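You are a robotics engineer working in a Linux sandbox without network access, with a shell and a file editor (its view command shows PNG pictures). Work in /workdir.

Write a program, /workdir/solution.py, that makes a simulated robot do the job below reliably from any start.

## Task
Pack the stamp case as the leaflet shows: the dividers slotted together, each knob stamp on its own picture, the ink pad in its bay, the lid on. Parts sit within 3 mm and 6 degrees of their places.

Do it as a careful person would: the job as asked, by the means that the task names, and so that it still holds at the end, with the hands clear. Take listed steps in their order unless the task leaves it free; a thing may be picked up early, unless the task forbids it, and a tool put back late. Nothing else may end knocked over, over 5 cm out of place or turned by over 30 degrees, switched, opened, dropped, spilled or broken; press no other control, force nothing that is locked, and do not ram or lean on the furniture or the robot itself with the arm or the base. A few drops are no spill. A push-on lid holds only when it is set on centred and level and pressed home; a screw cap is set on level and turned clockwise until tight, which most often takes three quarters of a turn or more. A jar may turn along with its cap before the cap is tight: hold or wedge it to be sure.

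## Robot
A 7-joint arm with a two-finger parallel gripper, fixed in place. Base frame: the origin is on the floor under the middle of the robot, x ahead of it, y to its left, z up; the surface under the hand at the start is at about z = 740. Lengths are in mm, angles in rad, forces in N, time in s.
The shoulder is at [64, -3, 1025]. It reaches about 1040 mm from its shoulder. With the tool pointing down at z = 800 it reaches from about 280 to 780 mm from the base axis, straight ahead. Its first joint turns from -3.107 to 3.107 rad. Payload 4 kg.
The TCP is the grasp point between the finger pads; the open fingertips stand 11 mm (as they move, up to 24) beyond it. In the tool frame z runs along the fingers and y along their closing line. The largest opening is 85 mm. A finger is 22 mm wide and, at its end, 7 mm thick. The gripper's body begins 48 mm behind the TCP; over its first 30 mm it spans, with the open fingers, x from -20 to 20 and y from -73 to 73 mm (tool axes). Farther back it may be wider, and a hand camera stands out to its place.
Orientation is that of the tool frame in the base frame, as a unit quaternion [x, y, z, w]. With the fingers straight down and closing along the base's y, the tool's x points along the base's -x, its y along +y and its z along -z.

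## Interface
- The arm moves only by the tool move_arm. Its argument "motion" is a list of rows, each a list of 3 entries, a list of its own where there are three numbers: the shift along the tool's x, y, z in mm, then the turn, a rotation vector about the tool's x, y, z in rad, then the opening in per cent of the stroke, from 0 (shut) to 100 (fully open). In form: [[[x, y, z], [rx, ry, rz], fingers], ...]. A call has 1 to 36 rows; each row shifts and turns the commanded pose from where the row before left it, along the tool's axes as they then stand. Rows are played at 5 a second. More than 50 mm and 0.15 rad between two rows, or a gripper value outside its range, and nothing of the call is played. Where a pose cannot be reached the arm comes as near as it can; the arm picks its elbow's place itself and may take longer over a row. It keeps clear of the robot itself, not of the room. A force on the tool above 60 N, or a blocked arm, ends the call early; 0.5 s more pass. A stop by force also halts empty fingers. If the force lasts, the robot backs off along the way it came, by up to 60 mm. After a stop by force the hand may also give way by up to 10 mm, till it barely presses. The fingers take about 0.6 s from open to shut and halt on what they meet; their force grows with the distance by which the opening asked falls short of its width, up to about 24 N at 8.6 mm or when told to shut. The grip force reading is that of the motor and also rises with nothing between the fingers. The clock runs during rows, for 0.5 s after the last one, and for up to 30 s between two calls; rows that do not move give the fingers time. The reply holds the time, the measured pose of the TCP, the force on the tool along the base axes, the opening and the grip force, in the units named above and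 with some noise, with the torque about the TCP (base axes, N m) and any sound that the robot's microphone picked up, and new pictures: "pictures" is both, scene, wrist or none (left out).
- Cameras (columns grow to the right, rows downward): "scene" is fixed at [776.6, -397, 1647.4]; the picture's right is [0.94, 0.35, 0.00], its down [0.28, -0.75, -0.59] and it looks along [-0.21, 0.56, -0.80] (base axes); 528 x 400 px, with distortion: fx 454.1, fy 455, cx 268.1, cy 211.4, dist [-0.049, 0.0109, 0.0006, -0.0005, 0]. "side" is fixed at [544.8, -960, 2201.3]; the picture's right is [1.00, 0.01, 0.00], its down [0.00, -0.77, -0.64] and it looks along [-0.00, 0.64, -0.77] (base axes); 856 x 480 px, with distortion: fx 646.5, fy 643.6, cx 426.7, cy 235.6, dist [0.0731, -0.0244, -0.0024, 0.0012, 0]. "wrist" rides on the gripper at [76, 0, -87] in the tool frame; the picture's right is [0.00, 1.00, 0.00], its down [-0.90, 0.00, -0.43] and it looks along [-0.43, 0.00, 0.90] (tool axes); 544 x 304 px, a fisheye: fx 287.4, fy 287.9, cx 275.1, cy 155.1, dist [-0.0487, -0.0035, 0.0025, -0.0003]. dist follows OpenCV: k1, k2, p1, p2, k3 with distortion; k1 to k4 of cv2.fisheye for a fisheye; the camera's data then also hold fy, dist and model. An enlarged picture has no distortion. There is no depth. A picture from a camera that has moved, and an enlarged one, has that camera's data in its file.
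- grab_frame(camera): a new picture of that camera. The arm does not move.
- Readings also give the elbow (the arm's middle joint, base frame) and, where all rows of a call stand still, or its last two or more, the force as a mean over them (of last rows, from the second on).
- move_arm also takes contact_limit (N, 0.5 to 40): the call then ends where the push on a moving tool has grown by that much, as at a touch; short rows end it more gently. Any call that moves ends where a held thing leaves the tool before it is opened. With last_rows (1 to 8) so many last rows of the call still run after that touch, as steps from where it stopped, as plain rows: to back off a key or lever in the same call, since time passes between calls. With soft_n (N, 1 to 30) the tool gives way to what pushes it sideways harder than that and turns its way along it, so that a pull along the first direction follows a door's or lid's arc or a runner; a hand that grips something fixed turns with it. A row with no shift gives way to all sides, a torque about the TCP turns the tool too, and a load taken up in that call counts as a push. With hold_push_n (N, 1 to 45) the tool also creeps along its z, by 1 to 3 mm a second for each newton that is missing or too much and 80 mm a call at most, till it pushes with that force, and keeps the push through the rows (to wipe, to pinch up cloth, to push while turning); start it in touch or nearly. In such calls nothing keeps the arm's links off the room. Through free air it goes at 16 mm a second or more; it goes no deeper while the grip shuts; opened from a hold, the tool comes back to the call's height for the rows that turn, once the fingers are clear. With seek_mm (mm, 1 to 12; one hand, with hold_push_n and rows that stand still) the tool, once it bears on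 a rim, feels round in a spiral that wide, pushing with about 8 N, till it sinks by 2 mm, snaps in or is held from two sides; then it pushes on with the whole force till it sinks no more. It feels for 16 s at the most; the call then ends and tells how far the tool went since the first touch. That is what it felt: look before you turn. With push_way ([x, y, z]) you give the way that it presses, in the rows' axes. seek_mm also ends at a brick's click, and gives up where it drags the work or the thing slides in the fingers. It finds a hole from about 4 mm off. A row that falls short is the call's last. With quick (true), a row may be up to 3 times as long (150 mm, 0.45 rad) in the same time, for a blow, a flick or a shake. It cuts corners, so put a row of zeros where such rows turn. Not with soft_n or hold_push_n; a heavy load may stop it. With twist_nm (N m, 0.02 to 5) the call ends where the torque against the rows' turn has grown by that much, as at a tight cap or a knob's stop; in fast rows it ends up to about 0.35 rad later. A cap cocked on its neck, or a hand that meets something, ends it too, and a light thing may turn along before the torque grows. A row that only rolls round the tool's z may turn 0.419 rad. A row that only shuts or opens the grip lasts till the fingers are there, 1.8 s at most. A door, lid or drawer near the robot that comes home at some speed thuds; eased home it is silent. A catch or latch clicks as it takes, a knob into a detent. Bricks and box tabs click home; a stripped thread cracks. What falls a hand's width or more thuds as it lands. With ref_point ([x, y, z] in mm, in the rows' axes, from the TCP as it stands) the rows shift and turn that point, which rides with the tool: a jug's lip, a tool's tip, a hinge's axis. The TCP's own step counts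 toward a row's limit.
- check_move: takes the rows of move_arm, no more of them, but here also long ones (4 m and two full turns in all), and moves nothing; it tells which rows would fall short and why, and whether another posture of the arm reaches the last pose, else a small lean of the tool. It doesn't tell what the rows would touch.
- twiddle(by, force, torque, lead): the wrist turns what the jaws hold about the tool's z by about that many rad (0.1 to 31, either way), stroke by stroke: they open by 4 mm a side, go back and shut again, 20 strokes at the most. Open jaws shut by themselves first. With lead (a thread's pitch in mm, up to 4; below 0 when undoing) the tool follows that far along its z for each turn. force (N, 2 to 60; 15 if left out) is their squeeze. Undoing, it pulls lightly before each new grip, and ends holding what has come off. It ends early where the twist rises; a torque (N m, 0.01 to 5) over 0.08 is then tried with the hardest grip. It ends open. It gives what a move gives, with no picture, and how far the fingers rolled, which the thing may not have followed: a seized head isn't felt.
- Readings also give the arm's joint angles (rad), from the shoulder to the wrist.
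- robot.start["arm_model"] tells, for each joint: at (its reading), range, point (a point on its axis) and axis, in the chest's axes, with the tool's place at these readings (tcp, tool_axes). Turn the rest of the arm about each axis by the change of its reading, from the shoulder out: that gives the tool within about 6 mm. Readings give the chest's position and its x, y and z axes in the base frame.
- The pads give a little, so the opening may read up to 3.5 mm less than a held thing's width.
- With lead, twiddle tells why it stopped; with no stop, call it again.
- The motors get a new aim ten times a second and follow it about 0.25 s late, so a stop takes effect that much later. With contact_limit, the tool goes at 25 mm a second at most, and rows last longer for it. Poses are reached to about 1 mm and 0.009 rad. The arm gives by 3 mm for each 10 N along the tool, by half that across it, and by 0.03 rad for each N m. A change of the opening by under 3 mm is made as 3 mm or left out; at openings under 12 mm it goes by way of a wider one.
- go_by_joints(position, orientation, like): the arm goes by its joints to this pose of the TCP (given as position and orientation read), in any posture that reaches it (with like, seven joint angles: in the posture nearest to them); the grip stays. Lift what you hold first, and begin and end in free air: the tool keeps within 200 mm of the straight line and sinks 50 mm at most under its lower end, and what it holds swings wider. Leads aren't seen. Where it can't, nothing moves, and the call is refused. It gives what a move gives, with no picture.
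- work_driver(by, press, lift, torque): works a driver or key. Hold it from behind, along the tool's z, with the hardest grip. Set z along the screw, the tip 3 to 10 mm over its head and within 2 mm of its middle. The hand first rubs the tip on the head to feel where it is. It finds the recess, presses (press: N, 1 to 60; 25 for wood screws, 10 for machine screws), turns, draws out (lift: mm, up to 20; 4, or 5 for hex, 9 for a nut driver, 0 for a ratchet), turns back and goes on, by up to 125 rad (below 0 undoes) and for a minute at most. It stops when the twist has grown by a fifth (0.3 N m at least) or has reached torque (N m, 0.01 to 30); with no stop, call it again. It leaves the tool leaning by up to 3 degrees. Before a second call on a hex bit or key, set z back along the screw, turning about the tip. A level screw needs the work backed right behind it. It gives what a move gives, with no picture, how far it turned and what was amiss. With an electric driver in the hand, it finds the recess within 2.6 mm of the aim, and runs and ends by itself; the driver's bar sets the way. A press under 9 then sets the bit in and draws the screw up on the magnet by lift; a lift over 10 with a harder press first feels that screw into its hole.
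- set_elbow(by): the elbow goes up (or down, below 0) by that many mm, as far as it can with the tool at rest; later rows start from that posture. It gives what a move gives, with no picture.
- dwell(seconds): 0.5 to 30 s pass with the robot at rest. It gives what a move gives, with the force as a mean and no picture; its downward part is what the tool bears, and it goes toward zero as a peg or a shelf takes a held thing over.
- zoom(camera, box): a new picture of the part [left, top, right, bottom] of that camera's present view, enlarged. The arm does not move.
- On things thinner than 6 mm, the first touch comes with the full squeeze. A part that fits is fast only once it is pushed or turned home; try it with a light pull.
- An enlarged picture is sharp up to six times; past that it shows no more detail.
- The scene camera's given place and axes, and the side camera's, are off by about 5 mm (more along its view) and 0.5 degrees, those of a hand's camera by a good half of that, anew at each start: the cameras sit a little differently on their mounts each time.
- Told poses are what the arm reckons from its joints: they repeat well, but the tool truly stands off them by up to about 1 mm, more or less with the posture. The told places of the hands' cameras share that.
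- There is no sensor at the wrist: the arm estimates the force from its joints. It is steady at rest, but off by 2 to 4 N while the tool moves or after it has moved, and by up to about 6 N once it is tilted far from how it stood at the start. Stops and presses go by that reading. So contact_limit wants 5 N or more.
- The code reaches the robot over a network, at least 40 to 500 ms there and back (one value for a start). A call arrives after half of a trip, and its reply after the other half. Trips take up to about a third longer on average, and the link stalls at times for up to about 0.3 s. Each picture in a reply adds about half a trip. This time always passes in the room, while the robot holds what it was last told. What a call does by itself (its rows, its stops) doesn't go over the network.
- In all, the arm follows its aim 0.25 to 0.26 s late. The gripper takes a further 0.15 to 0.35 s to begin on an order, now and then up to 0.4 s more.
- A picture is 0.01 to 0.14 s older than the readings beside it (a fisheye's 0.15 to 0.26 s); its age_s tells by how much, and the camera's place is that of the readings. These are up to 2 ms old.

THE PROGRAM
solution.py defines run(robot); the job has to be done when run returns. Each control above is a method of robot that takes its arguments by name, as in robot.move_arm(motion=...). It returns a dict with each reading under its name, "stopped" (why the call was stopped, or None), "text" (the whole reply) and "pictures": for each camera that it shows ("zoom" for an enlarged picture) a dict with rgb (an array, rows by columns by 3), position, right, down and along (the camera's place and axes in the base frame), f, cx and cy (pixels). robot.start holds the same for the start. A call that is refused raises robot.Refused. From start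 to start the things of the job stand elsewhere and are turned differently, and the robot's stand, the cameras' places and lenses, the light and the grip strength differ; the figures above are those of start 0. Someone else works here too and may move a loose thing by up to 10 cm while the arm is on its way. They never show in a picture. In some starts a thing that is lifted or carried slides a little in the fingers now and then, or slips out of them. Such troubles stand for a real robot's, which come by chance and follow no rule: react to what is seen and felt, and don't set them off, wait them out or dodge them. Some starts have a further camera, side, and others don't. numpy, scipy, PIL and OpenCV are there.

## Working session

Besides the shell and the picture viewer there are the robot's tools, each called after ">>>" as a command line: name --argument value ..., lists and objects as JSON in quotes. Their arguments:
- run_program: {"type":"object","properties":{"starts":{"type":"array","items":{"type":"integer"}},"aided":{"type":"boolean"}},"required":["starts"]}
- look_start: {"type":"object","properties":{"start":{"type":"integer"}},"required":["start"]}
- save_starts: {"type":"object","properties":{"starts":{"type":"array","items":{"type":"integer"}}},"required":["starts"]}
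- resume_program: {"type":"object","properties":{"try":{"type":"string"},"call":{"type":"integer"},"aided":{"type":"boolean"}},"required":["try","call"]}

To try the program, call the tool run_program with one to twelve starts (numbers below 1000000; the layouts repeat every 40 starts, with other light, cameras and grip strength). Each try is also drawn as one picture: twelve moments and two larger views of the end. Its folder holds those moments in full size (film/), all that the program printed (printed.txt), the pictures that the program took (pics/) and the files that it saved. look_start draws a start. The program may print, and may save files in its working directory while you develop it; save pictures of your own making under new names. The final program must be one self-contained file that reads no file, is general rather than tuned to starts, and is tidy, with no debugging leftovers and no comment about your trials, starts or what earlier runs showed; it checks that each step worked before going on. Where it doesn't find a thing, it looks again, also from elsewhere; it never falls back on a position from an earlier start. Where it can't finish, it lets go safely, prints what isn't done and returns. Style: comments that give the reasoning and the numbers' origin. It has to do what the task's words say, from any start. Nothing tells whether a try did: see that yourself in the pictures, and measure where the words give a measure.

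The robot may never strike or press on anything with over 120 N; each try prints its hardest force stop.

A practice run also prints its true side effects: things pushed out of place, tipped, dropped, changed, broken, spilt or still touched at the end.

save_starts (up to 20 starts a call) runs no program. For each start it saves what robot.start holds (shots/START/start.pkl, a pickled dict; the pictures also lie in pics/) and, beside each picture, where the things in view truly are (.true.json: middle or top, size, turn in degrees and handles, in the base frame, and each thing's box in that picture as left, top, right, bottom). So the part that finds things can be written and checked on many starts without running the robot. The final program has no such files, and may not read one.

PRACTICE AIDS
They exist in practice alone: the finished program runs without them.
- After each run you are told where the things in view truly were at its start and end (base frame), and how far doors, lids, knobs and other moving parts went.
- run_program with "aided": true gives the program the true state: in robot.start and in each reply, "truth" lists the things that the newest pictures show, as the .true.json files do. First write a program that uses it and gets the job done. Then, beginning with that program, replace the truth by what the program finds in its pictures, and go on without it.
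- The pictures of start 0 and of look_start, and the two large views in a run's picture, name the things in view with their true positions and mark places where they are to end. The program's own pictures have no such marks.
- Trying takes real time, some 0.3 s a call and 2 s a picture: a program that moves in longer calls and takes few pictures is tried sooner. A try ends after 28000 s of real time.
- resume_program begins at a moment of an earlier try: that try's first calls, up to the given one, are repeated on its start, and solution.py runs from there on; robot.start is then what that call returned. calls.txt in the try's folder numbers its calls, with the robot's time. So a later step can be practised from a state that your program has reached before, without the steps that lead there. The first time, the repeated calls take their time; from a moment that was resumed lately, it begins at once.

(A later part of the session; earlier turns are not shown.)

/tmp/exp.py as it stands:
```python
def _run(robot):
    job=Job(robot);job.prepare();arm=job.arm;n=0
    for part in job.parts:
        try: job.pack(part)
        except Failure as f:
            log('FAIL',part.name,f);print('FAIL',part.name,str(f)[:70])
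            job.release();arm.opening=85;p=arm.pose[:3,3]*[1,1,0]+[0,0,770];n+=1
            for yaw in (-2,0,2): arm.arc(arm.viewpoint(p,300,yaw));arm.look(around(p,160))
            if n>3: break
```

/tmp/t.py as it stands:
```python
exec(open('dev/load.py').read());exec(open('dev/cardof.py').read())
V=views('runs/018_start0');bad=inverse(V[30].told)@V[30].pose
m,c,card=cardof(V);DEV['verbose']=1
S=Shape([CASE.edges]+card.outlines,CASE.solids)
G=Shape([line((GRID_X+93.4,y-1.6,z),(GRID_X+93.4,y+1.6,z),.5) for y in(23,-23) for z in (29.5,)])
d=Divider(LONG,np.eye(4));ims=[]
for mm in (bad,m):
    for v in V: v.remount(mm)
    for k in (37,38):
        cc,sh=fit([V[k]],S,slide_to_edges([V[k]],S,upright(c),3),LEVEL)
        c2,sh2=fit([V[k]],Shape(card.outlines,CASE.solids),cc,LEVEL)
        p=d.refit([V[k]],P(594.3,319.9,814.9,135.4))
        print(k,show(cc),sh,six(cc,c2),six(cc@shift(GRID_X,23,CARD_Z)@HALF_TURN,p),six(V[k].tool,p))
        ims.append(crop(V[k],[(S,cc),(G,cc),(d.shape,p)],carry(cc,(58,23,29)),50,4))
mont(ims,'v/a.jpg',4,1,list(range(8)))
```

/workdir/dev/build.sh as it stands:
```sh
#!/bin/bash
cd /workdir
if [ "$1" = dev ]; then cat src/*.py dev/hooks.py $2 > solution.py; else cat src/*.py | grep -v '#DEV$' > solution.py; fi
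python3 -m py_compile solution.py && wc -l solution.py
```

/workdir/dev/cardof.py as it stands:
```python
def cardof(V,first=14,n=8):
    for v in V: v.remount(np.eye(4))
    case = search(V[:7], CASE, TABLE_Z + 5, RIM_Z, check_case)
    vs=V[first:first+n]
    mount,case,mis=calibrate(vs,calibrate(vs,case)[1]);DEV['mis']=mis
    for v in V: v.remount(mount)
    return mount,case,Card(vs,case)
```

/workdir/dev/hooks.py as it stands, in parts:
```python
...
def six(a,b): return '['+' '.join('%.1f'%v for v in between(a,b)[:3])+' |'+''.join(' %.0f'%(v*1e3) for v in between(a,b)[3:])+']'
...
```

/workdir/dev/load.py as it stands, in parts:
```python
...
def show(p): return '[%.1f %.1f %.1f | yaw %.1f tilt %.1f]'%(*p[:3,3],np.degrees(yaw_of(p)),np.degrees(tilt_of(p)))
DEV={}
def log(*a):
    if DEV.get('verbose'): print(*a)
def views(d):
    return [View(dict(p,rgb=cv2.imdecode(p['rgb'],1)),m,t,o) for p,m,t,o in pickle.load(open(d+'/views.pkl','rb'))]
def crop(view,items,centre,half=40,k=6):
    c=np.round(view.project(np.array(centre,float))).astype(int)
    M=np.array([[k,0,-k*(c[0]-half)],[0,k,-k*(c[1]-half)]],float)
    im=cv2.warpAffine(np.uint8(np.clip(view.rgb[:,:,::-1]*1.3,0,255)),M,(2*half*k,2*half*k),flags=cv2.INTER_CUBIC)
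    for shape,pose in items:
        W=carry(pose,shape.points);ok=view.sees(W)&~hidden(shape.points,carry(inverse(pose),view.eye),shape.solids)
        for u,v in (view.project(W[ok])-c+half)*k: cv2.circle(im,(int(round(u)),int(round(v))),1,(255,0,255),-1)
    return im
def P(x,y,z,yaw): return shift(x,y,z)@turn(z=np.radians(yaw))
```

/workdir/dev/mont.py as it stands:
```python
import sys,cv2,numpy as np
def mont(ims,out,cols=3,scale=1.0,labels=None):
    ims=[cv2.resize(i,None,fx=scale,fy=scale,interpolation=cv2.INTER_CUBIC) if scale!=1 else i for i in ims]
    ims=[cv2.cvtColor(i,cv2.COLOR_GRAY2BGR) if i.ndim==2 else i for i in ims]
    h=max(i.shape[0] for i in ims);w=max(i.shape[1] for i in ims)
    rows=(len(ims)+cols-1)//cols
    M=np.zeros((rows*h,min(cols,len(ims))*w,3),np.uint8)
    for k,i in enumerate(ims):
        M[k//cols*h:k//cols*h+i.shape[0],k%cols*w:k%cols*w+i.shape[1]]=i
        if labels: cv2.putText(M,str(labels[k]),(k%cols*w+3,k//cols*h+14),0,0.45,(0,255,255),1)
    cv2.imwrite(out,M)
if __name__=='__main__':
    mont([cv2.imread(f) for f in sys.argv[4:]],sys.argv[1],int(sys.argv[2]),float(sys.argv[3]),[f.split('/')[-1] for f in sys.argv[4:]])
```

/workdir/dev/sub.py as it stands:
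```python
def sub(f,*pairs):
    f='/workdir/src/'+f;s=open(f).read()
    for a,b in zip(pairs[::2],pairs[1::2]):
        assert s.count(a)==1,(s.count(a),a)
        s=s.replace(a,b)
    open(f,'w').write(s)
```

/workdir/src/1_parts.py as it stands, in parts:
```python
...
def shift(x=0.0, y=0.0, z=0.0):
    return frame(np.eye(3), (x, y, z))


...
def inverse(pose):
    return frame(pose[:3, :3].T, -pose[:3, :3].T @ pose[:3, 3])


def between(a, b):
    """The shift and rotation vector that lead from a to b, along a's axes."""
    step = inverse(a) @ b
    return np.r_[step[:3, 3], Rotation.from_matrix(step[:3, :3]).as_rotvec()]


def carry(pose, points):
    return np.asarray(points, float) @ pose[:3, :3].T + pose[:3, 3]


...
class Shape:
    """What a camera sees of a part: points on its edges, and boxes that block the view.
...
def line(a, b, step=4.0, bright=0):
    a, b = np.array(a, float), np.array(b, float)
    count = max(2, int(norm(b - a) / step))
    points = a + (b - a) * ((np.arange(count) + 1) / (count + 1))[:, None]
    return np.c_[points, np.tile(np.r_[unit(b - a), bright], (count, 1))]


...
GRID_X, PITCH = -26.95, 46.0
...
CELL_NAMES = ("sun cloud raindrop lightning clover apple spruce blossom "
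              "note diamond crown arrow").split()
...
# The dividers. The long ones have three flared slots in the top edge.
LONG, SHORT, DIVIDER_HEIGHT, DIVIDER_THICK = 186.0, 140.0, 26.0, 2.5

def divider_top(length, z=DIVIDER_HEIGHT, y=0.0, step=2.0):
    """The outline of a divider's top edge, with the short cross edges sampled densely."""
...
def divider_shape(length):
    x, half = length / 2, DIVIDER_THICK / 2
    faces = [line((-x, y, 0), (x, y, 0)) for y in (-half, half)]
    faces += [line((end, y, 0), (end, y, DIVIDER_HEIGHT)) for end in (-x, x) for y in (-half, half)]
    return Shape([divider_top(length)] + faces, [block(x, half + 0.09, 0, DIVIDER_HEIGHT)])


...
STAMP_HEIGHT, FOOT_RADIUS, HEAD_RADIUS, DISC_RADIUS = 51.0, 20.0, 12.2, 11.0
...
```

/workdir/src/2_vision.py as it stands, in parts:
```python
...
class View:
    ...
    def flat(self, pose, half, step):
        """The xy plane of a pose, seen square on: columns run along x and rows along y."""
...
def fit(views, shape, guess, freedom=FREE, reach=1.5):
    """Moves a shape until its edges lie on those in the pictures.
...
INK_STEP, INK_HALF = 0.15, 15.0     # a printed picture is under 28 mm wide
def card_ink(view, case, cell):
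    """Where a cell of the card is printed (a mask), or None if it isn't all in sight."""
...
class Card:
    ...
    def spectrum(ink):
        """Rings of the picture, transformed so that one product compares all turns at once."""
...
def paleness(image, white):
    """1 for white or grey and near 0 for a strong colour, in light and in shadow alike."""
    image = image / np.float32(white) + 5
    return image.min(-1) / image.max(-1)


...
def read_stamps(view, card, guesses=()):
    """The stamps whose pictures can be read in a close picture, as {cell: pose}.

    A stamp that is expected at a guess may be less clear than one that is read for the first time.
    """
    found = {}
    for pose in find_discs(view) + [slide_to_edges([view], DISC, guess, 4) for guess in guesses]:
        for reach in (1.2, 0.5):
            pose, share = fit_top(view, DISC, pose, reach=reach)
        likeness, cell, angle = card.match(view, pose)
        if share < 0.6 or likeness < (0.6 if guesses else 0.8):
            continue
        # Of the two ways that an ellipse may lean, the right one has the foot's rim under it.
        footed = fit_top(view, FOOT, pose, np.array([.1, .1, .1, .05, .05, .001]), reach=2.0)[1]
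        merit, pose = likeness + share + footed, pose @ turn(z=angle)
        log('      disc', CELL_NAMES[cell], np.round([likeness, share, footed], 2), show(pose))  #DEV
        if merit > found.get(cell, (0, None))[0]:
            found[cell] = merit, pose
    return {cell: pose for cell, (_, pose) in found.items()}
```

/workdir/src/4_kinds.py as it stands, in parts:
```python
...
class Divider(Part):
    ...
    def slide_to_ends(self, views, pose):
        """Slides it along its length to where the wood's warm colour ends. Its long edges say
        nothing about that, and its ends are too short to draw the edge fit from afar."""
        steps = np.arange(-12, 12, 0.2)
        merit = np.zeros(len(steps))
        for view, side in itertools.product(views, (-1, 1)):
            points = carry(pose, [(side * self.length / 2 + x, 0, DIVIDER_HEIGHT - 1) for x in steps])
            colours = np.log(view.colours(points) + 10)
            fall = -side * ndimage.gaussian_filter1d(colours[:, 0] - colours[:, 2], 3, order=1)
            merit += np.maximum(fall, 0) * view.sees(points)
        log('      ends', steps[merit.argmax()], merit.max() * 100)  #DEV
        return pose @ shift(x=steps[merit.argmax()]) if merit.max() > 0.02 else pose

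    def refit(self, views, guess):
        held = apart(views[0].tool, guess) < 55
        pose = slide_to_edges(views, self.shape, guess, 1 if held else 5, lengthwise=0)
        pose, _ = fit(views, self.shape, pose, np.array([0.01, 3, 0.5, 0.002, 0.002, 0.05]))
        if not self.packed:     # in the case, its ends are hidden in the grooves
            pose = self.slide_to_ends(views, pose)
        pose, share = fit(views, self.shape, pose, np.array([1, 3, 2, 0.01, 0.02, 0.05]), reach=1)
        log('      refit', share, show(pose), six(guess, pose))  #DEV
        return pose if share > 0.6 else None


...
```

View /workdir/v/a.jpg

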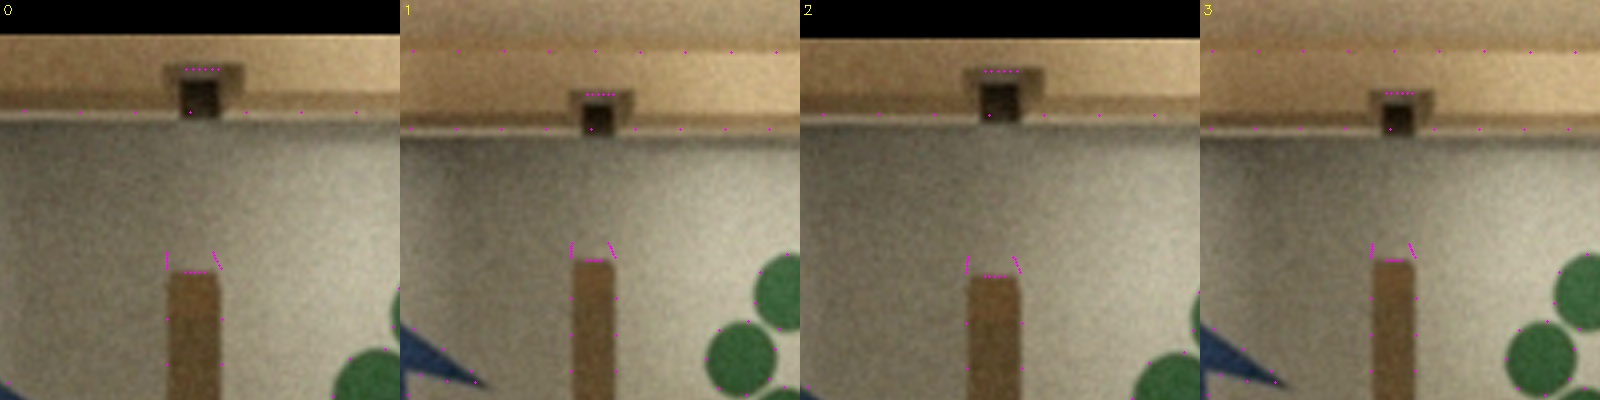

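```bash
cd /workdir && python3 - <<'E'
import sys;sys.path.insert(0,'dev')
from sub import sub
sub('4_kinds.py','''            points = carry(pose, [(side * self.length / 2 + x, 0, DIVIDER_HEIGHT - 1) for x in steps])
''','''            # Seen from beyond its end, the outline ends with the lower corner, else with the upper.
            beyond = side * carry(inverse(pose), view.eye)[0] > self.length / 2 + side * steps
            points = carry(pose, np.c_[side * self.length / 2 + steps, 0 * steps,
                                       np.where(beyond, CHAMFER, DIVIDER_HEIGHT - 1)])
''')
sub('1_parts.py','''LONG, SHORT, DIVIDER_HEIGHT, DIVIDER_THICK = 186.0, 140.0, 26.0, 2.5''','''LONG, SHORT, DIVIDER_HEIGHT, DIVIDER_THICK, CHAMFER = 186.0, 140.0, 26.0, 2.5, 2.0''',
'''    return Shape([divider_top(length)] + faces,''','''    faces += [line((end, -half / 2, CHAMFER), (end, half / 2, CHAMFER), 0.25) for end in (-x, x)]
    return Shape([divider_top(length)] + faces,''')
sub('2_vision.py','''        log('      disc', CELL_NAMES[cell], np.round([likeness, share, footed], 2), show(pose))  #DEV
''','','''    return {cell: pose for cell, (_, pose) in found.items()}''','''    for cell, (merit, pose) in found.items(): log('      disc', CELL_NAMES[cell], merit, show(pose))  #DEV
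    return {cell: pose for cell, (_, pose) in found.items()}''')
E
python3 /tmp/t.py; dev/build.sh dev /tmp/exp.py
```

```text
      ends 0.9999999999999538 6.085848435759544
      refit 0.921875 [593.6 320.7 814.1 | yaw 135.4 tilt 0.5] [1.0 -0.1 -0.8 | 2 -9 -0]
37 [603.9 276.7 749.7 | yaw -44.7 tilt 0.0] 0.8777173913043478 [-0.1 -0.0 -0.1 | -0 0 0] [11.4 -1.1 59.4 | 2 -9 1] [-23.2 -0.6 34.4 | -1 3138 7]
      ends 1.199999999999953 5.453700944781303
      refit 0.921875 [593.6 320.7 814.0 | yaw 135.4 tilt 0.5] [1.0 -0.1 -0.9 | 2 -9 0]
38 [604.0 276.6 749.7 | yaw -44.7 tilt 0.1] 0.8413654618473896 [-0.1 -0.0 -0.2 | -0 0 0] [11.5 -1.0 59.3 | 2 -8 1] [-23.3 -0.6 34.5 | -1 3139 8]
      ends 1.799999999999951 6.121416389942169
      refit 0.9230769230769231 [592.8 320.8 815.6 | yaw 135.4 tilt 0.1] [1.7 0.4 0.7 | 2 -0 -1]
37 [603.3 276.8 749.0 | yaw -44.7 tilt 0.0] 0.8935574229691877 [-0.1 -0.1 -0.2 | 0 -0 -0] [11.5 -0.8 61.6 | 2 -0 1] [-23.9 -0.0 33.0 | 2 -3136 -8]
      ends 1.799999999999951 5.5445656180381775
      refit 0.957983193277311 [592.7 320.8 813.4 | yaw 135.4 tilt 0.3] [1.8 0.4 -1.5 | 1 -6 -1]
38 [603.4 276.8 749.0 | yaw -44.7 tilt 0.0] 0.837782340862423 [-0.1 -0.1 -0.3 | 0 -0 0] [11.6 -0.8 59.4 | 2 -6 2] [-24.0 -0.0 35.2 | 2 -3141 -8]
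1317 solution.py
```

View /workdir/v/a.jpg

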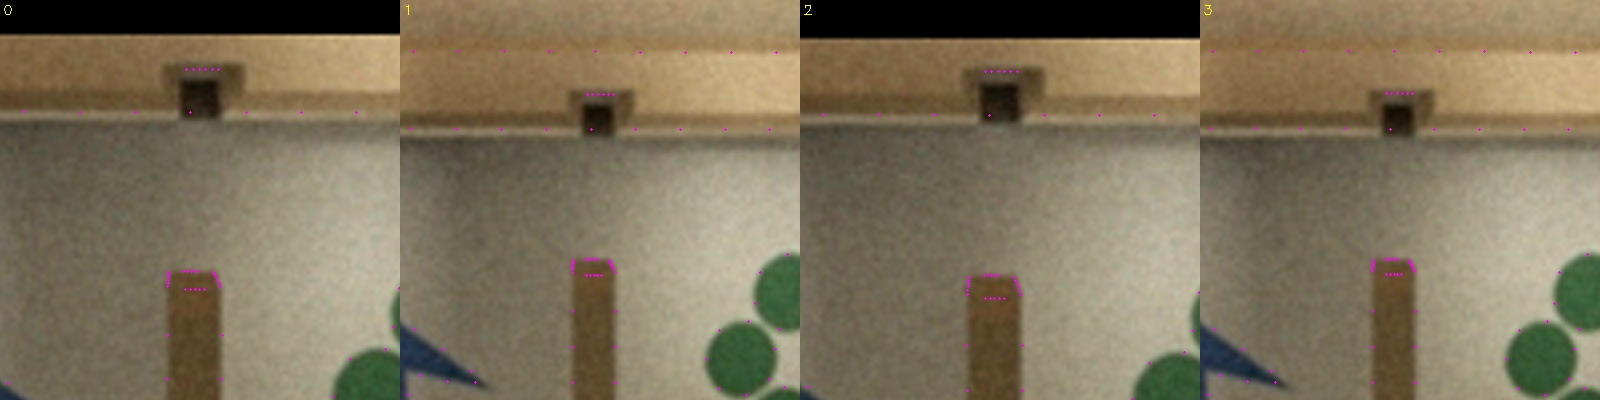

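```bash
cd /workdir && python3 - <<'E'
import sys;sys.path.insert(0,'dev')
from sub import sub
sub('4_kinds.py','''        pose, share = fit(views, self.shape, pose, np.array([1, 3, 2, 0.01, 0.02, 0.05]), reach=1)
        log('      refit', share, show(pose), six(guess, pose))  #DEV
''','''        free, fs = fit(views, self.shape, pose, np.array([1, 3, 2, 0.01, 0.03, 0.05]), reach=1)
        pose, share = fit(views, self.shape, pose, np.array([1, 3, 0.3, 0.002, 0.002, 0.05]), reach=1)
        log('      refit', share, show(pose), six(guess, pose), 'free', fs, six(pose, free))  #DEV
''')
E
dev/build.sh dev /tmp/exp.py
```

```text
1318 solution.py
```

>>> run_program --starts '[0]'

```text
start 0: the program ran to its end; ended at 181 s after 102 calls; force stops 0; side effects: none; picture: runs/019_start0/film.png
truly, at the start (base frame, mm): stamp case middle [603.0, 277.0, 762.0], turned -45.0 degrees; long divider middle [726.0, -10.0, 764.0], turned -45.0 degrees; long divider middle [749.0, 14.0, 764.0], turned -45.0 degrees; short divider middle [656.0, -80.0, 764.0], turned -45.0 degrees; short divider middle [680.0, -57.0, 764.0], turned -45.0 degrees; short divider middle [703.0, -33.0, 764.0], turned -45.0 degrees; sun knob stamp middle [149.0, 426.0, 772.0], turned -39.0 degrees; cloud knob stamp middle [427.0, 461.0, 772.0], turned 41.0 degrees; raindrop knob stamp middle [271.0, 409.0, 772.0], turned -61.0 degrees; lightning knob stamp middle [350.0, 532.0, 772.0], turned -143.0 degrees; clover knob stamp middle [459.0, 544.0, 772.0], turned -48.0 degrees; apple knob stamp middle [416.0, 338.0, 772.0], turned 115.0 degrees; spruce knob stamp middle [322.0, 358.0, 772.0], turned -64.0 degrees; blossom knob stamp middle [318.0, 464.0, 772.0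], turned 82.0 degrees; note knob stamp middle [194.0, 377.0, 772.0], turned 110.0 degrees; diamond knob stamp middle [527.0, 458.0, 772.0], turned -44.0 degrees
truly, at the end (base frame, mm): stamp case middle [603.0, 277.0, 762.0], turned -45.0 degrees; long divider middle [600.0, 313.0, 765.0], turned 135.0 degrees; long divider middle [750.0, 14.0, 764.0], turned -45.0 degrees; short divider middle [657.0, -80.0, 764.0], turned -45.0 degrees; short divider middle [680.0, -57.0, 764.0], turned -45.0 degrees; short divider middle [703.0, -33.0, 764.0], turned -45.0 degrees; sun knob stamp middle [149.0, 426.0, 772.0], turned -39.0 degrees; cloud knob stamp middle [427.0, 461.0, 772.0], turned 41.0 degrees; raindrop knob stamp middle [271.0, 409.0, 772.0], turned -61.0 degrees; lightning knob stamp middle [350.0, 532.0, 772.0], turned -143.0 degrees; clover knob stamp middle [459.0, 544.0, 772.0], turned -48.0 degrees; apple knob stamp middle [416.0, 338.0, 772.0], turned 115.0 degrees; spruce knob stamp middle [322.0, 358.0, 772.0], turned -64.0 degrees; blossom knob stamp middle [318.0, 464.0, 772.0], turned 82.0 degrees; note knob stamp middle [194.0, 377.0, 772.0], turned 110.0 degrees; diamond knob stamp middle [527.0, 458.0, 772.0], turned -44.0 degrees
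.packed: log('   OFF', part.name, min((six(self.case @ h, part.pose) for h in part.homes), key=lambda s: abs(s[5])))  #DEV
                                             ~~~^^^^^^^^^^^^^^^^^^^^^^^^^^^^^^^^^^^^^^^^^^^^^^^^^^^^^^^^^^^^^^^^^^^^^^^^^^^^^^
  File "solution.py", line 1151, in <lambda>
    if part.packed: log('   OFF', part.name, min((six(self.case @ h, part.pose) for h in part.homes), key=lambda s: abs(s[5])))  #DEV
                                                                                                                    ~~~^^^^^^
TypeError: bad operand type for abs(): 'str'
```

```bash
cd /workdir && grep -E "FAIL|STOP|down|OFF|in hand|press|SOUND|Error|miss|cal " runs/019_start0/log.txt | cut -c1-150
```

```text
c46 v21 cal [1.3 1.9 2.8 | 4 3 -1] [603.6 277.0 748.1 | yaw -44.7 tilt 0.2] 0.26 95
c82 v37    in hand long divider 2.4 [-0.4 0.7 -0.1 | -0 0 4]
c95 v38    down [0.2 -0.0 -0.3 | -2 -0 -0] [-1.   0.8  3.1]
    if part.packed: log('   OFF', part.name, min((six(self.case @ h, part.pose) for h in part.homes), key=lambda s: abs(s[5])))  #DEV
    if part.packed: log('   OFF', part.name, min((six(self.case @ h, part.pose) for h in part.homes), key=lambda s: abs(s[5])))  #DEV
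TypeError: bad operand type for abs(): 'str'
```

```bash
cd /workdir && python3 - <<'E'
import sys;sys.path.insert(0,'dev')
from sub import sub
sub('5_job.py','''min((six(self.case @ h, part.pose) for h in part.homes), key=lambda s: abs(s[5])))''','''six(min((self.case @ h for h in part.homes), key=lambda p: abs(between(p, part.pose)[5])), part.pose))''')
E
dev/build.sh dev /tmp/exp.py
```

```text
1318 solution.py
```

>>> run_program --starts '[0]'

```text
start 0: the program ran to its end; ended at 879 s after 514 calls; force stops 0; side effects: none; picture: runs/020_start0/film.png
truly, at the start (base frame, mm): stamp case middle [603.0, 277.0, 762.0], turned -45.0 degrees; long divider middle [726.0, -10.0, 764.0], turned -45.0 degrees; long divider middle [749.0, 14.0, 764.0], turned -45.0 degrees; short divider middle [656.0, -80.0, 764.0], turned -45.0 degrees; short divider middle [680.0, -57.0, 764.0], turned -45.0 degrees; short divider middle [703.0, -33.0, 764.0], turned -45.0 degrees; sun knob stamp middle [149.0, 426.0, 772.0], turned -39.0 degrees; cloud knob stamp middle [427.0, 461.0, 772.0], turned 41.0 degrees; raindrop knob stamp middle [271.0, 409.0, 772.0], turned -61.0 degrees; lightning knob stamp middle [350.0, 532.0, 772.0], turned -143.0 degrees; clover knob stamp middle [459.0, 544.0, 772.0], turned -48.0 degrees; apple knob stamp middle [416.0, 338.0, 772.0], turned 115.0 degrees; spruce knob stamp middle [322.0, 358.0, 772.0], turned -64.0 degrees; blossom knob stamp middle [318.0, 464.0, 772.0], turned 82.0 degrees; note knob stamp middle [194.0, 377.0, 772.0], turned 110.0 degrees; diamond knob stamp middle [527.0, 458.0, 772.0], turned -44.0 degrees
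truly, at the end (base frame, mm): stamp case middle [603.0, 278.0, 762.0], turned -45.0 degrees; long divider middle [600.0, 312.0, 765.0], turned 135.0 degrees; long divider middle [567.0, 280.0, 765.0], turned 135.0 degrees; short divider middle [616.0, 264.0, 765.0], turned -135.0 degrees; short divider middle [584.0, 297.0, 780.0], turned -135.0 degrees; short divider middle [551.0, 329.0, 765.0], turned -135.0 degrees; sun knob stamp middle [567.0, 379.0, 777.0], turned -44.0 degrees; cloud knob stamp middle [601.0, 346.0, 777.0], turned -45.0 degrees; raindrop knob stamp middle [632.0, 313.0, 777.0], turned -45.0 degrees; lightning knob stamp middle [666.0, 281.0, 777.0], turned 136.0 degrees; clover knob stamp middle [535.0, 345.0, 777.0], turned -45.0 degrees; apple knob stamp middle [568.0, 314.0, 777.0], turned -45.0 degrees; spruce knob stamp middle [601.0, 281.0, 777.0], turned -45.0 degrees; blossom knob stamp middle [633.0, 249.0, 777.0], turned 99.0 degrees; note knob stamp middle [503.0, 313.0, 777.0], turned -44.0 degrees; diamond knob stamp middle [536.0, 280.0, 777.0], turned -45.0 degrees
FAIL short divider it didn't go in
```

```bash
cd /workdir && grep -E "FAIL|STOP|down|OFF|in hand|press|SOUND|Error|miss|cal " runs/020_start0/log.txt | cut -c1-150
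```

```text
c46 v21 cal [2.0 1.5 3.0 | 2 -0 1] [603.6 276.9 748.0 | yaw -44.8 tilt 0.1] 0.23 95
c82 v37    in hand long divider 2.4 [-0.2 1.4 -0.4 | -0 -0 -0]
c88 v38    down [-0.1 0.2 0.1 | 1 1 1] [-0.1 -0.2  2.1]
c95 v41    OFF long divider [0.4 -0.3 -0.6 | 0 0 0]
c107 v45    in hand long divider 2.4 [-0.4 0.5 -0.5 | -0 -0 -3]
c112 v46    down [-0.1 0.3 -0.3 | 7 1 -1] [0.2 0.8 3.3]
c119 v49    OFF long divider [0.3 -0.5 0.2 | 1 0 0]
c132 v53    in hand short divider 2.4 [-0.5 0.5 -0.0 | -0 -0 -0]
c138 v54    down [0.2 0.2 0.9 | -1 1 0] [ 1.3 -1.   3.7]
c147 v57    OFF short divider [-0.3 -0.5 -1.7 | -0 0 1]
c160 v61    in hand short divider 2.4 [-0.3 0.5 -0.0 | -0 -0 -2]
c171 v62    STOP stopped in row 6: the force on the tool changed by as much as was aske [584.4 296.9 811.1 | yaw 45.0 tilt 179.5] [1.  1.6 1.3] 2.4
c171 v62    down [-0.8 -0.2 24.2 | -4 -4 -3] [1.2 0.1 1.8]
c171 v62 FAIL short divider it didn't go in
c192 v69    in hand short divider 2.4 [-0.4 0.8 -0.0 | -0 -0 -1]
c198 v70    down [-0.6 0.2 0.1 | 2 -0 -2] [ 0.3 -0.7  0.5]
c205 v73    OFF short divider [-0.6 -0.3 -0.5 | -1 1 -3]
c215 v75    in hand sun stamp 24.8 [-0.6 -0.5 -0.2 | -3 -3 0]
c221 v76    down [-0.8 0.3 0.6 | 3 2 -1] [1.9 0.7 6.4]
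c226 v78    OFF sun stamp [-0.6 0.6 1.1 | 4 -2 4]
c236 v80    in hand cloud stamp 24.8 [0.2 0.1 -0.1 | -3 13 0]
c242 v81    down [0.6 0.6 0.5 | -0 -4 -2] [1.3 0.5 1.2]
c247 v83    OFF cloud stamp [0.4 0.7 0.0 | -1 3 -13]
c257 v85    in hand raindrop stamp 24.8 [0.7 -0.4 0.3 | 3 2 15]
c263 v86    STOP stopped in row 13: the force on the tool changed by as much as was ask [632.7 312.5 808.9 | yaw -15.7 tilt 179.7] [2.4 1.  3.1] 24.8
c263 v86    down [0.3 -0.7 0.7 | -1 2 2] [1.9 0.4 5.4]
c268 v88    OFF raindrop stamp [-0.1 -0.5 0.1 | 3 2 -0]
c278 v90    in hand lightning stamp 24.8 [0.2 0.4 0.2 | -5 17 0]
c282 v91    down [0.1 1.1 0.4 | 2 -4 -1] [-2.2  2.8  1.7]
c287 v93    OFF lightning stamp [0.2 1.2 0.1 | -2 6 11]
c296 v95    in hand clover stamp 24.8 [-0.3 -0.2 -0.5 | -5 -1 0]
c302 v96    down [-0.2 -0.3 -0.2 | 0 -1 6] [ 0.  -0.7  4.6]
c307 v98    OFF clover stamp [0.2 -0.1 -0.1 | 4 -3 -4]
c317 v100    in hand apple stamp 24.8 [0.0 1.3 0.7 | 30 10 -0]
c322 v101    down [0.3 0.6 0.9 | -1 -3 2] [-3.3 -2.2  5.6]
c327 v103    OFF apple stamp [0.4 0.9 0.1 | 3 -4 7]
c337 v105    in hand spruce stamp 24.8 [-0.2 -0.9 0.1 | -0 1 -0]
c342 v106    down [0.3 0.6 0.1 | 2 -0 0] [-2.5  0.3  4.5]
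c347 v108    OFF spruce stamp [0.2 1.2 0.4 | 3 -1 0]
c357 v110    in hand blossom stamp 24.8 [-0.1 -0.3 0.2 | -2 -2 -11]
c363 v111    down [-0.9 0.2 0.4 | 2 3 -1] [-1.5 -1.9  4.1]
c368 v113    OFF blossom stamp [-0.9 -0.1 -0.0 | 5 0 -0]
c380 v115    in hand note stamp 24.8 [0.1 0.6 0.1 | 9 3 -13]
c386 v116    down [0.4 0.5 0.1 | 2 -2 4] [ 0.5 -2.   3. ]
c391 v118    OFF note stamp [0.1 0.3 0.1 | 2 4 11]
c402 v120    in hand diamond stamp 24.8 [0.2 -0.3 0.0 | 14 -2 0]
c408 v121    down [0.1 0.1 -0.5 | 0 -4 5] [-0.8 -1.4  2.5]
c413 v123    OFF diamond stamp [0.3 0.4 -0.4 | 4 3 -8]
c423 v125    in hand crown stamp 24.8 [0.1 0.6 0.7 | -13 7 -18]
c428 v126    down [-0.4 0.6 0.0 | -1 1 -1] [ 1.9 -0.5  2.1]
c433 v128    OFF crown stamp [-1.1 -0.2 0.6 | -5 4 10]
c443 v130    in hand arrow stamp 24.8 [0.2 0.3 0.3 | 7 19 -0]
c448 v131    down [-0.5 0.4 -0.1 | -2 2 1] [-1.5 -1.7  6.5]
c453 v133    OFF arrow stamp [-0.2 0.6 -0.3 | 3 3 -1]
c467 v137    in hand ink pad 42.0 [0.2 -0.5 -0.1 | -1 1 1]
c474 v138    down [0.6 0.3 2.2 | 0 -2 4] [0.2 1.8 5.9]
c481 v141    OFF ink pad [0.1 0.4 2.2 | 3 -2 3]
c494 v145    in hand lid 70.0 [0.3 0.6 -1.5 | 18 3 0]
c502 v145    down [0.2 0.2 0.0 | 7 2 -0] [ 0.  -0.4  0.8]
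c503 v145    press [0.0 -0.2 -0.2 | 0 3 1] [ 0.6 -0.3  2.5] [-0.33, 0.38, -0.05]
c504 v145    press [0.2 0.0 -0.4 | 2 2 -1] [-1.   0.8  5. ] [-0.77, 0.06, -0.09]
c505 v145    press [0.3 0.1 -0.5 | 2 2 -1] [-1.8  0.8  7.4] [-0.71, 0.42, -0.37]
c506 v145    press [0.3 0.3 -0.5 | 5 3 -1] [-2.8  0.5  9.4] [-0.8, 0.31, -0.15]
c507 v145    press [0.3 0.3 -0.5 | 5 3 -1] [-3.4 -0.2 11.1] [-0.59, 0.36, 0.14]
c508 v145    press [0.4 0.6 -0.8 | 5 3 0] [-4.7 -0.7 14.1] [-0.64, 0.41, 0.03]
c514 v147    OFF lid [-0.4 0.5 1.4 | 1 -3 1]
```

View /workdir/runs/020_start0/film.png

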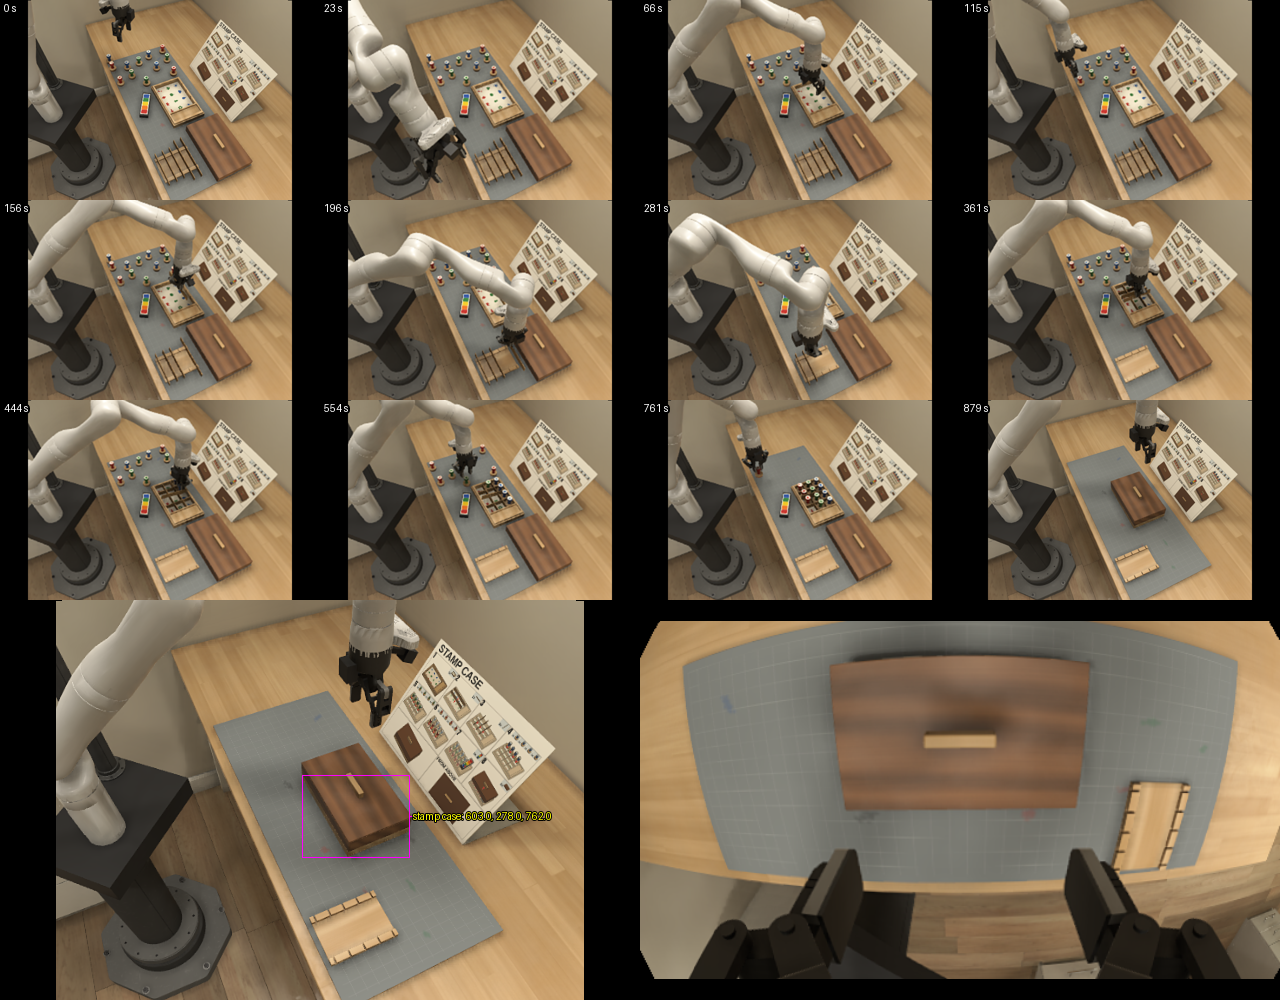

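```bash
cd /workdir && grep -v disc runs/020_start0/log.txt | sed -n 4,95p | cut -c1-150; tail -32 runs/020_start0/log.txt | grep -v press
```

```text
c70 v33 long divider
c74 v35       ends -4.8 18.79
c74 v35       refit 0.93 [726.8 -10.9 752.8 | yaw -44.8 tilt 0.0] [-4.5 0.3 -0.4 | -0 -0 -1] free 0.93 [0.0 -0.1 -0.2 | -2 -1 0]
c74 v35    grip 0.0 2.5 [2.4, -1.3] [0, 0]
c76 v36       ends -0.0 11.06
c76 v36       refit 0.92 [726.7 -10.7 752.6 | yaw -44.9 tilt 0.0] [-0.1 0.1 -0.2 | -1 0 -1] free 0.92 [-0.1 -0.0 0.1 | -2 5 -0]
c77 v36       settle 0 0.74
c79 v36    gripped 2.4 [-0.8 0.9 0.0 | 2 -4 1]
c82 v37       ends -0.2 5.7
c82 v37       refit 0.89 [593.2 317.9 814.5 | yaw 135.1 tilt 0.1] [-0.2 1.4 -0.4 | -0 -0 -0] free 0.89 [0.0 -0.0 -0.1 | -1 1 -0]
c82 v37    in hand long divider 2.4 [-0.2 1.4 -0.4 | -0 -0 -0]
c83 v38       case 0.83 [-0.2 -0.2 0.3 | 1 -1 0]
c87 v38       settle 2 0.51
c88 v38    down [-0.1 0.2 0.1 | 1 1 1] [-0.1 -0.2  2.1]
c94 v40       refit 0.92 [601.0 313.1 752.6 | yaw 135.2 tilt 0.0] [0.2 -1.1 -0.6 | 0 0 0] free 0.92 [0.1 0.0 -0.1 | 0 -1 -0]
c95 v41       case 0.93 [0.2 0.8 0.0 | -1 0 -0]
c95 v41    OFF long divider [0.4 -0.3 -0.6 | 0 0 0]
c95 v41 long divider
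c99 v43       ends -4.6 14.65
c99 v43       refit 0.86 [750.6 13.5 752.3 | yaw -45.0 tilt 0.0] [-4.7 1.4 -0.9 | -1 -0 -5] free 0.86 [0.0 -0.1 -0.3 | -1 -2 0]
c99 v43    grip 0.0 2.5 [2.3, -1.2] [0, 0]
c101 v44       ends -0.0 10.58
c101 v44       refit 0.9 [750.9 13.7 752.7 | yaw -45.1 tilt 0.0] [-0.0 0.3 0.4 | -0 0 -1] free 0.88 [-0.2 -0.0 0.3 | -1 4 0]
c102 v44       settle 0 0.86
c104 v44    gripped 2.4 [-0.2 0.2 0.2 | 2 -3 1]
c107 v45       ends -0.4 5.29
c107 v45       refit 0.93 [561.5 287.0 814.9 | yaw 135.2 tilt 0.0] [-0.4 0.5 -0.5 | -0 -0 -3] free 0.93 [-0.0 -0.1 -0.2 | -3 5 0]
c107 v45    in hand long divider 2.4 [-0.4 0.5 -0.5 | -0 -0 -3]
c108 v46       case 0.81 [-0.2 -0.6 0.5 | 0 -1 0]
c111 v46       settle 1 0.38
c112 v46    down [-0.1 0.3 -0.3 | 7 1 -1] [0.2 0.8 3.3]
c118 v48       refit 0.93 [568.4 280.3 753.8 | yaw 135.2 tilt 0.1] [0.2 -0.7 0.1 | 1 0 -0] free 0.94 [-0.0 0.0 -0.0 | 2 0 0]
c119 v49       case 0.89 [0.1 0.2 -0.2 | -0 0 -0]
c119 v49    OFF long divider [0.3 -0.5 0.2 | 1 0 0]
c119 v49 short divider
c123 v51       ends -4.8 23.83
c123 v51       refit 0.89 [704.4 -33.0 752.9 | yaw -45.2 tilt 0.0] [-4.8 1.9 -0.3 | -0 -0 -7] free 0.88 [0.2 -0.0 -0.1 | -0 -5 0]
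c123 v51    grip 0.0 2.5 [2.4, 0.2] [0, 0]
c125 v52       ends -0.0 12.12
c125 v52       refit 0.88 [704.6 -33.0 752.8 | yaw -45.2 tilt 0.0] [0.2 0.2 -0.1 | -0 -0 -1] free 0.89 [-0.0 -0.0 -0.8 | -1 5 0]
c127 v52       settle 1 0.7
c129 v52    gripped 2.4 [-0.5 0.0 -0.4 | -2 -3 -1]
c132 v53       ends -0.4 5.7
c132 v53       refit 0.94 [546.2 322.1 815.4 | yaw -134.8 tilt 0.1] [-0.5 0.5 -0.0 | -0 -0 -0] free 0.94 [0.1 -0.0 -0.2 | -0 -4 -0]
c132 v53    in hand short divider 2.4 [-0.5 0.5 -0.0 | -0 -0 -0]
c133 v54       case 0.95 [-0.1 0.2 -0.6 | 0 1 0]
c137 v54       settle 2 0.44
c138 v54    down [0.2 0.2 0.9 | -1 1 0] [ 1.3 -1.   3.7]
c146 v56       refit 0.92 [552.0 329.1 752.0 | yaw -134.8 tilt 0.0] [-0.3 -0.3 -0.9 | -0 0 0] free 0.91 [-0.1 -0.1 -0.3 | -1 2 -0]
c147 v57       case 0.93 [0.2 -0.0 0.8 | 1 -0 -0]
c147 v57    OFF short divider [-0.3 -0.5 -1.7 | -0 0 1]
c147 v57 short divider
c151 v59       ends -4.6 24.96
c151 v59       refit 0.87 [681.1 -56.7 751.7 | yaw -45.3 tilt 0.0] [-4.7 1.6 -1.5 | -0 -0 -9] free 0.87 [-0.0 -0.1 -0.4 | -1 0 0]
c151 v59    grip 0.0 2.5 [2.4, 0.3] [0, 0]
c153 v60       ends -0.2 9.38
c153 v60       refit 0.91 [681.0 -56.3 751.5 | yaw -45.3 tilt 0.0] [-0.3 0.2 -0.1 | 0 0 -0] free 0.93 [0.0 0.0 -0.5 | 0 -13 -0]
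c155 v60       settle 1 0.37
c157 v60    gripped 2.4 [-0.2 -0.1 0.2 | 4 0 1]
c160 v61       ends -0.2 6.9
c160 v61       refit 0.9 [578.5 289.5 814.0 | yaw -134.7 tilt 0.1] [-0.3 0.5 -0.0 | -0 -0 -2] free 0.9 [0.1 -0.0 0.0 | -2 -4 0]
c160 v61    in hand short divider 2.4 [-0.3 0.5 -0.0 | -0 -0 -2]
c161 v62       case 0.95 [-0.1 -0.1 -0.6 | 0 1 -0]
c170 v62       settle 7 0.66
c171 v62    STOP stopped in row 6: the force on the tool changed by as much as was aske [584.4 296.9 811.1 | yaw 45.0 tilt 179.5] [1.  1.6 1.3] 2.4
c171 v62    down [-0.8 -0.2 24.2 | -4 -4 -3] [1.2 0.1 1.8]
c171 v62 FAIL short divider it didn't go in
c179 v65 short divider
c184 v67       ends -5.0 24.45
c184 v67       refit 0.86 [657.8 -79.8 752.7 | yaw -45.3 tilt 0.1] [-5.0 1.7 -0.5 | 1 0 -9] free 0.86 [-0.0 0.0 -0.2 | 2 1 0]
c184 v67    grip 0.0 2.5 [2.5, 0.3] [0, 0]
c186 v68       ends -0.4 12.21
c186 v68       refit 0.88 [657.6 -79.3 752.7 | yaw -45.3 tilt 0.1] [-0.5 0.3 -0.0 | -0 -0 -0] free 0.92 [0.0 -0.0 -1.1 | -0 0 0]
c187 v68       settle 0 0.48
c189 v68    gripped 2.4 [-0.3 0.3 -0.5 | 1 -4 2]
c192 v69       ends -0.2 7.14
c192 v69       refit 0.93 [610.8 255.9 814.1 | yaw -134.6 tilt 0.3] [-0.4 0.8 -0.0 | -0 -0 -1] free 0.93 [0.1 -0.0 -0.1 | -1 -5 -0]
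c192 v69    in hand short divider 2.4 [-0.4 0.8 -0.0 | -0 -0 -1]
c193 v70       case 0.89 [0.3 -0.1 0.3 | 0 -1 -0]
c197 v70       settle 2 0.54
c198 v70    down [-0.6 0.2 0.1 | 2 -0 -2] [ 0.3 -0.7  0.5]
c204 v72       refit 0.95 [617.5 264.0 753.1 | yaw -135.0 tilt 0.1] [-0.6 -0.4 -0.4 | -1 1 -3] free 0.95 [-0.0 -0.1 -0.2 | -3 5 -1]
c205 v73       case 0.87 [-0.1 -0.0 0.2 | 1 -0 -0]
c205 v73    OFF short divider [-0.6 -0.3 -0.5 | -1 1 -3]
c205 v73 sun stamp
c205 v73    grip 0.0 24.4 [-1.5, -0.9] [0, 0]
c210 v74       settle 2 0.26
c212 v74    gripped 24.8 [0.1 -0.2 0.5 | 1 -5 3]
c215 v75    in hand sun stamp 24.8 [-0.6 -0.5 -0.2 | -3 -3 0]
c216 v76       case 0.95 [-0.3 0.0 -0.6 | 0 0 0]
c220 v76       settle 2 0.34
c221 v76    down [-0.8 0.3 0.6 | 3 2 -1] [1.9 0.7 6.4]
c453 v133 ink pad
c457 v135       refit 0.93 [468.3 200.2 749.2 | yaw -74.0 tilt 0.4] [-0.2 -0.2 -0.8 | -2 6 -1]
c457 v135    grip 0.0 40.0 [-1.7, 0.5] [0, 0]
c459 v136       refit 1.0 [468.1 199.8 748.8 | yaw -74.0 tilt 0.4] [0.3 -0.2 -0.4 | 9 -9 1]
c462 v136       settle 2 0.75
c464 v136    gripped 42.0 [-0.1 0.0 0.5 | -2 3 1]
c467 v137       refit 1.0 [664.4 205.8 809.6 | yaw 44.9 tilt 0.4] [0.2 -0.5 -0.1 | -1 1 1]
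c467 v137    in hand ink pad 42.0 [0.2 -0.5 -0.1 | -1 1 1]
c468 v138       case 0.92 [0.6 0.2 -0.3 | -0 0 -0]
c473 v138       settle 3 0.53
c474 v138    down [0.6 0.3 2.2 | 0 -2 4] [0.2 1.8 5.9]
c480 v140       refit 0.99 [669.4 212.0 771.7 | yaw 45.3 tilt 0.2] [0.1 0.7 1.9 | 3 -2 3]
c481 v141       case 0.84 [-0.3 0.0 -0.3 | 0 -0 -0]
c481 v141    OFF ink pad [0.1 0.4 2.2 | 3 -2 3]
c481 v141 lid
c485 v143       refit 0.86 [844.8 101.1 748.5 | yaw -44.8 tilt 0.5] [0.5 -0.1 -0.3 | 9 -4 -2]
c485 v143    grip 0.35 70.0 [0.9, 0.6] [0, 0]
c487 v144       refit 0.94 [844.3 100.3 748.8 | yaw -44.8 tilt 0.0] [0.2 -0.9 0.3 | -8 4 1]
c489 v144       settle 1 0.76
c491 v144    gripped 70.0 [-0.2 0.0 1.1 | 2 1 -3]
c494 v145       refit 0.81 [599.4 271.9 805.8 | yaw -44.7 tilt 0.6] [0.3 0.6 -1.5 | 18 3 0]
c494 v145    in hand lid 70.0 [0.3 0.6 -1.5 | 18 3 0]
c501 v145       settle 5 0.53
c502 v145    down [0.2 0.2 0.0 | 7 2 -0] [ 0.  -0.4  0.8]
c514 v147       refit 0.93 [604.1 277.4 771.9 | yaw -44.8 tilt 0.2] [-0.4 0.5 1.4 | 1 -3 1]
c514 v147    OFF lid [-0.4 0.5 1.4 | 1 -3 1]
```

```bash
cd /workdir && cat > /tmp/t.py <<'E'
exec(open('dev/load.py').read())
V=views('runs/020_start0');ims=[]
c=P(603.6,276.9,748,-44.8)
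for k in (63,64,65):
    for y in (70,-70):
        ims.append(crop(V[k],[],carry(c,(GRID_X,y,35)),45,4))
d=Divider(SHORT,np.eye(4))
for s in (-1,1): ims.append(crop(V[67],[],carry(P(657.8,-79.8,752.7,-45.3),(s*64,0,13)),45,4))
mont(ims,'v/a.jpg',4,1,list(range(8)))
E
python3 /tmp/t.py
```

```text
(no output)
```

View /workdir/v/a.jpg

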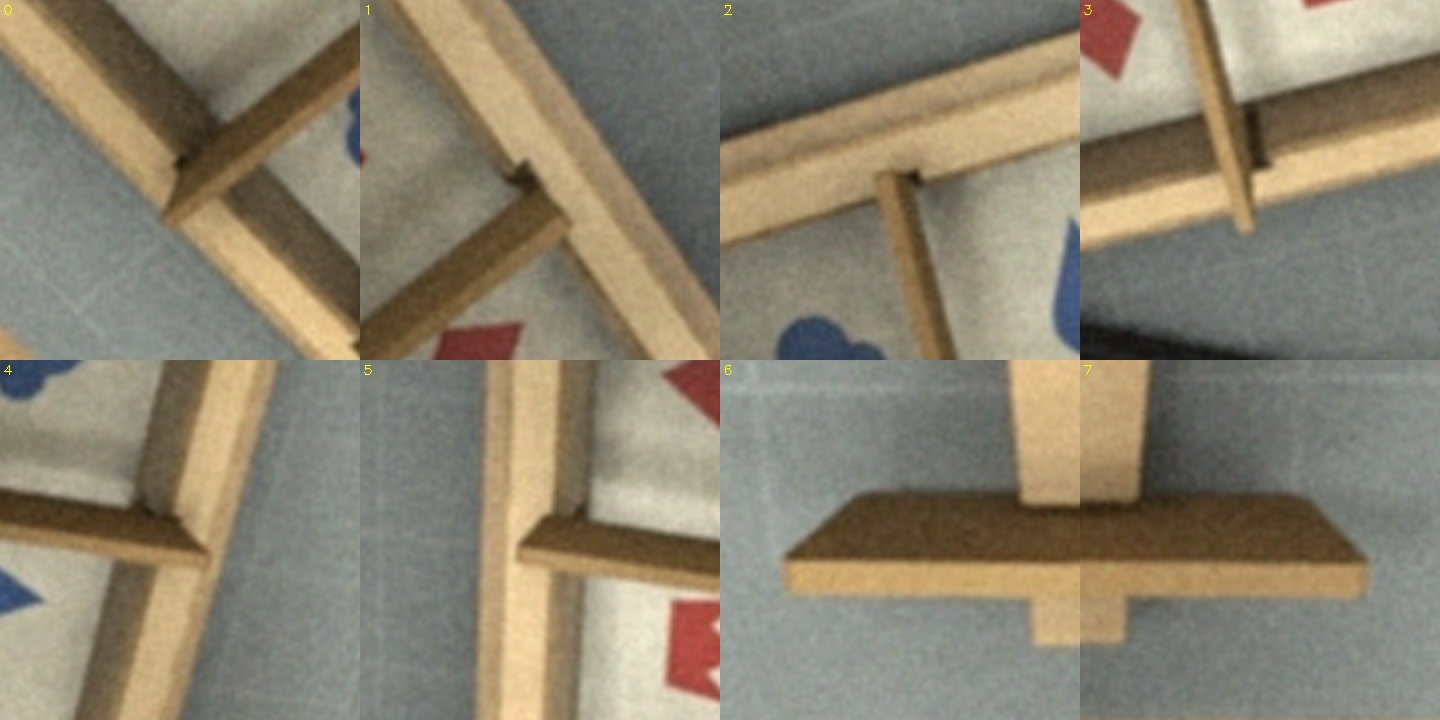

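```bash
cd /workdir && cat > /tmp/t.py <<'E'
exec(open('dev/load.py').read());exec(open('dev/cardof.py').read())
ims=[]
for r in ('020_start0','019_start0','018_start0'):
  V=views('runs/'+r)
  m,c,card=cardof(V)
  M=np.float32(np.mean([x for x in (card_ink(v,c,3) for v in V[14:22]) if x is not None],0))
  if r[:3]=='020': ims.append(cv2.resize(np.uint8(255*np.dstack([M,M[::-1,::-1],M]))[::-1],(400,400)))
  for k in [31]+([89,90,92] if r[:3]=='020' else []):
    f=read_stamps(V[k],card)
    if 3 not in f: print(k,f.keys());continue
    p=f[3];s=.735
    image = V[k].flat(p @ shift(z=STAMP_HEIGHT), INK_HALF * s, INK_STEP * s)
    sp = 0.6 * card.spectrum(-paleness(image, card.white)) + 0.4 * card.spectrum(-image.min(2))
    L=np.fft.irfft((sp*card.spectra[3].conj()).sum(1));print(k,show(p),L[0],L[170:190].max())
    if r[:3]=='020' and k<92: ims.append(cv2.resize(np.uint8(image)[::-1,:,::-1],(400,400)))
mont(ims,'v/a.jpg',4,.8,list(range(8)))
E
python3 /tmp/t.py
```

```text
31 [351.6 531.7 748.6 | yaw -143.1 tilt 0.1] 0.9038905029046929 0.884447884054706
89 [351.4 532.5 748.7 | yaw -143.1 tilt 0.2] 0.8399388216409165 0.8249916414313371
90 dict_keys([np.int64(2)])
92 [667.1 280.6 753.6 | yaw 135.6 tilt 0.3] 0.9668701368454099 0.9508039046283969
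31 [351.5 532.1 749.0 | yaw -143.0 tilt 0.3] 0.8996411198597191 0.8803728008541539
31 [351.6 531.7 749.0 | yaw -142.9 tilt 0.2] 0.9058414160349662 0.8876341240460189
```

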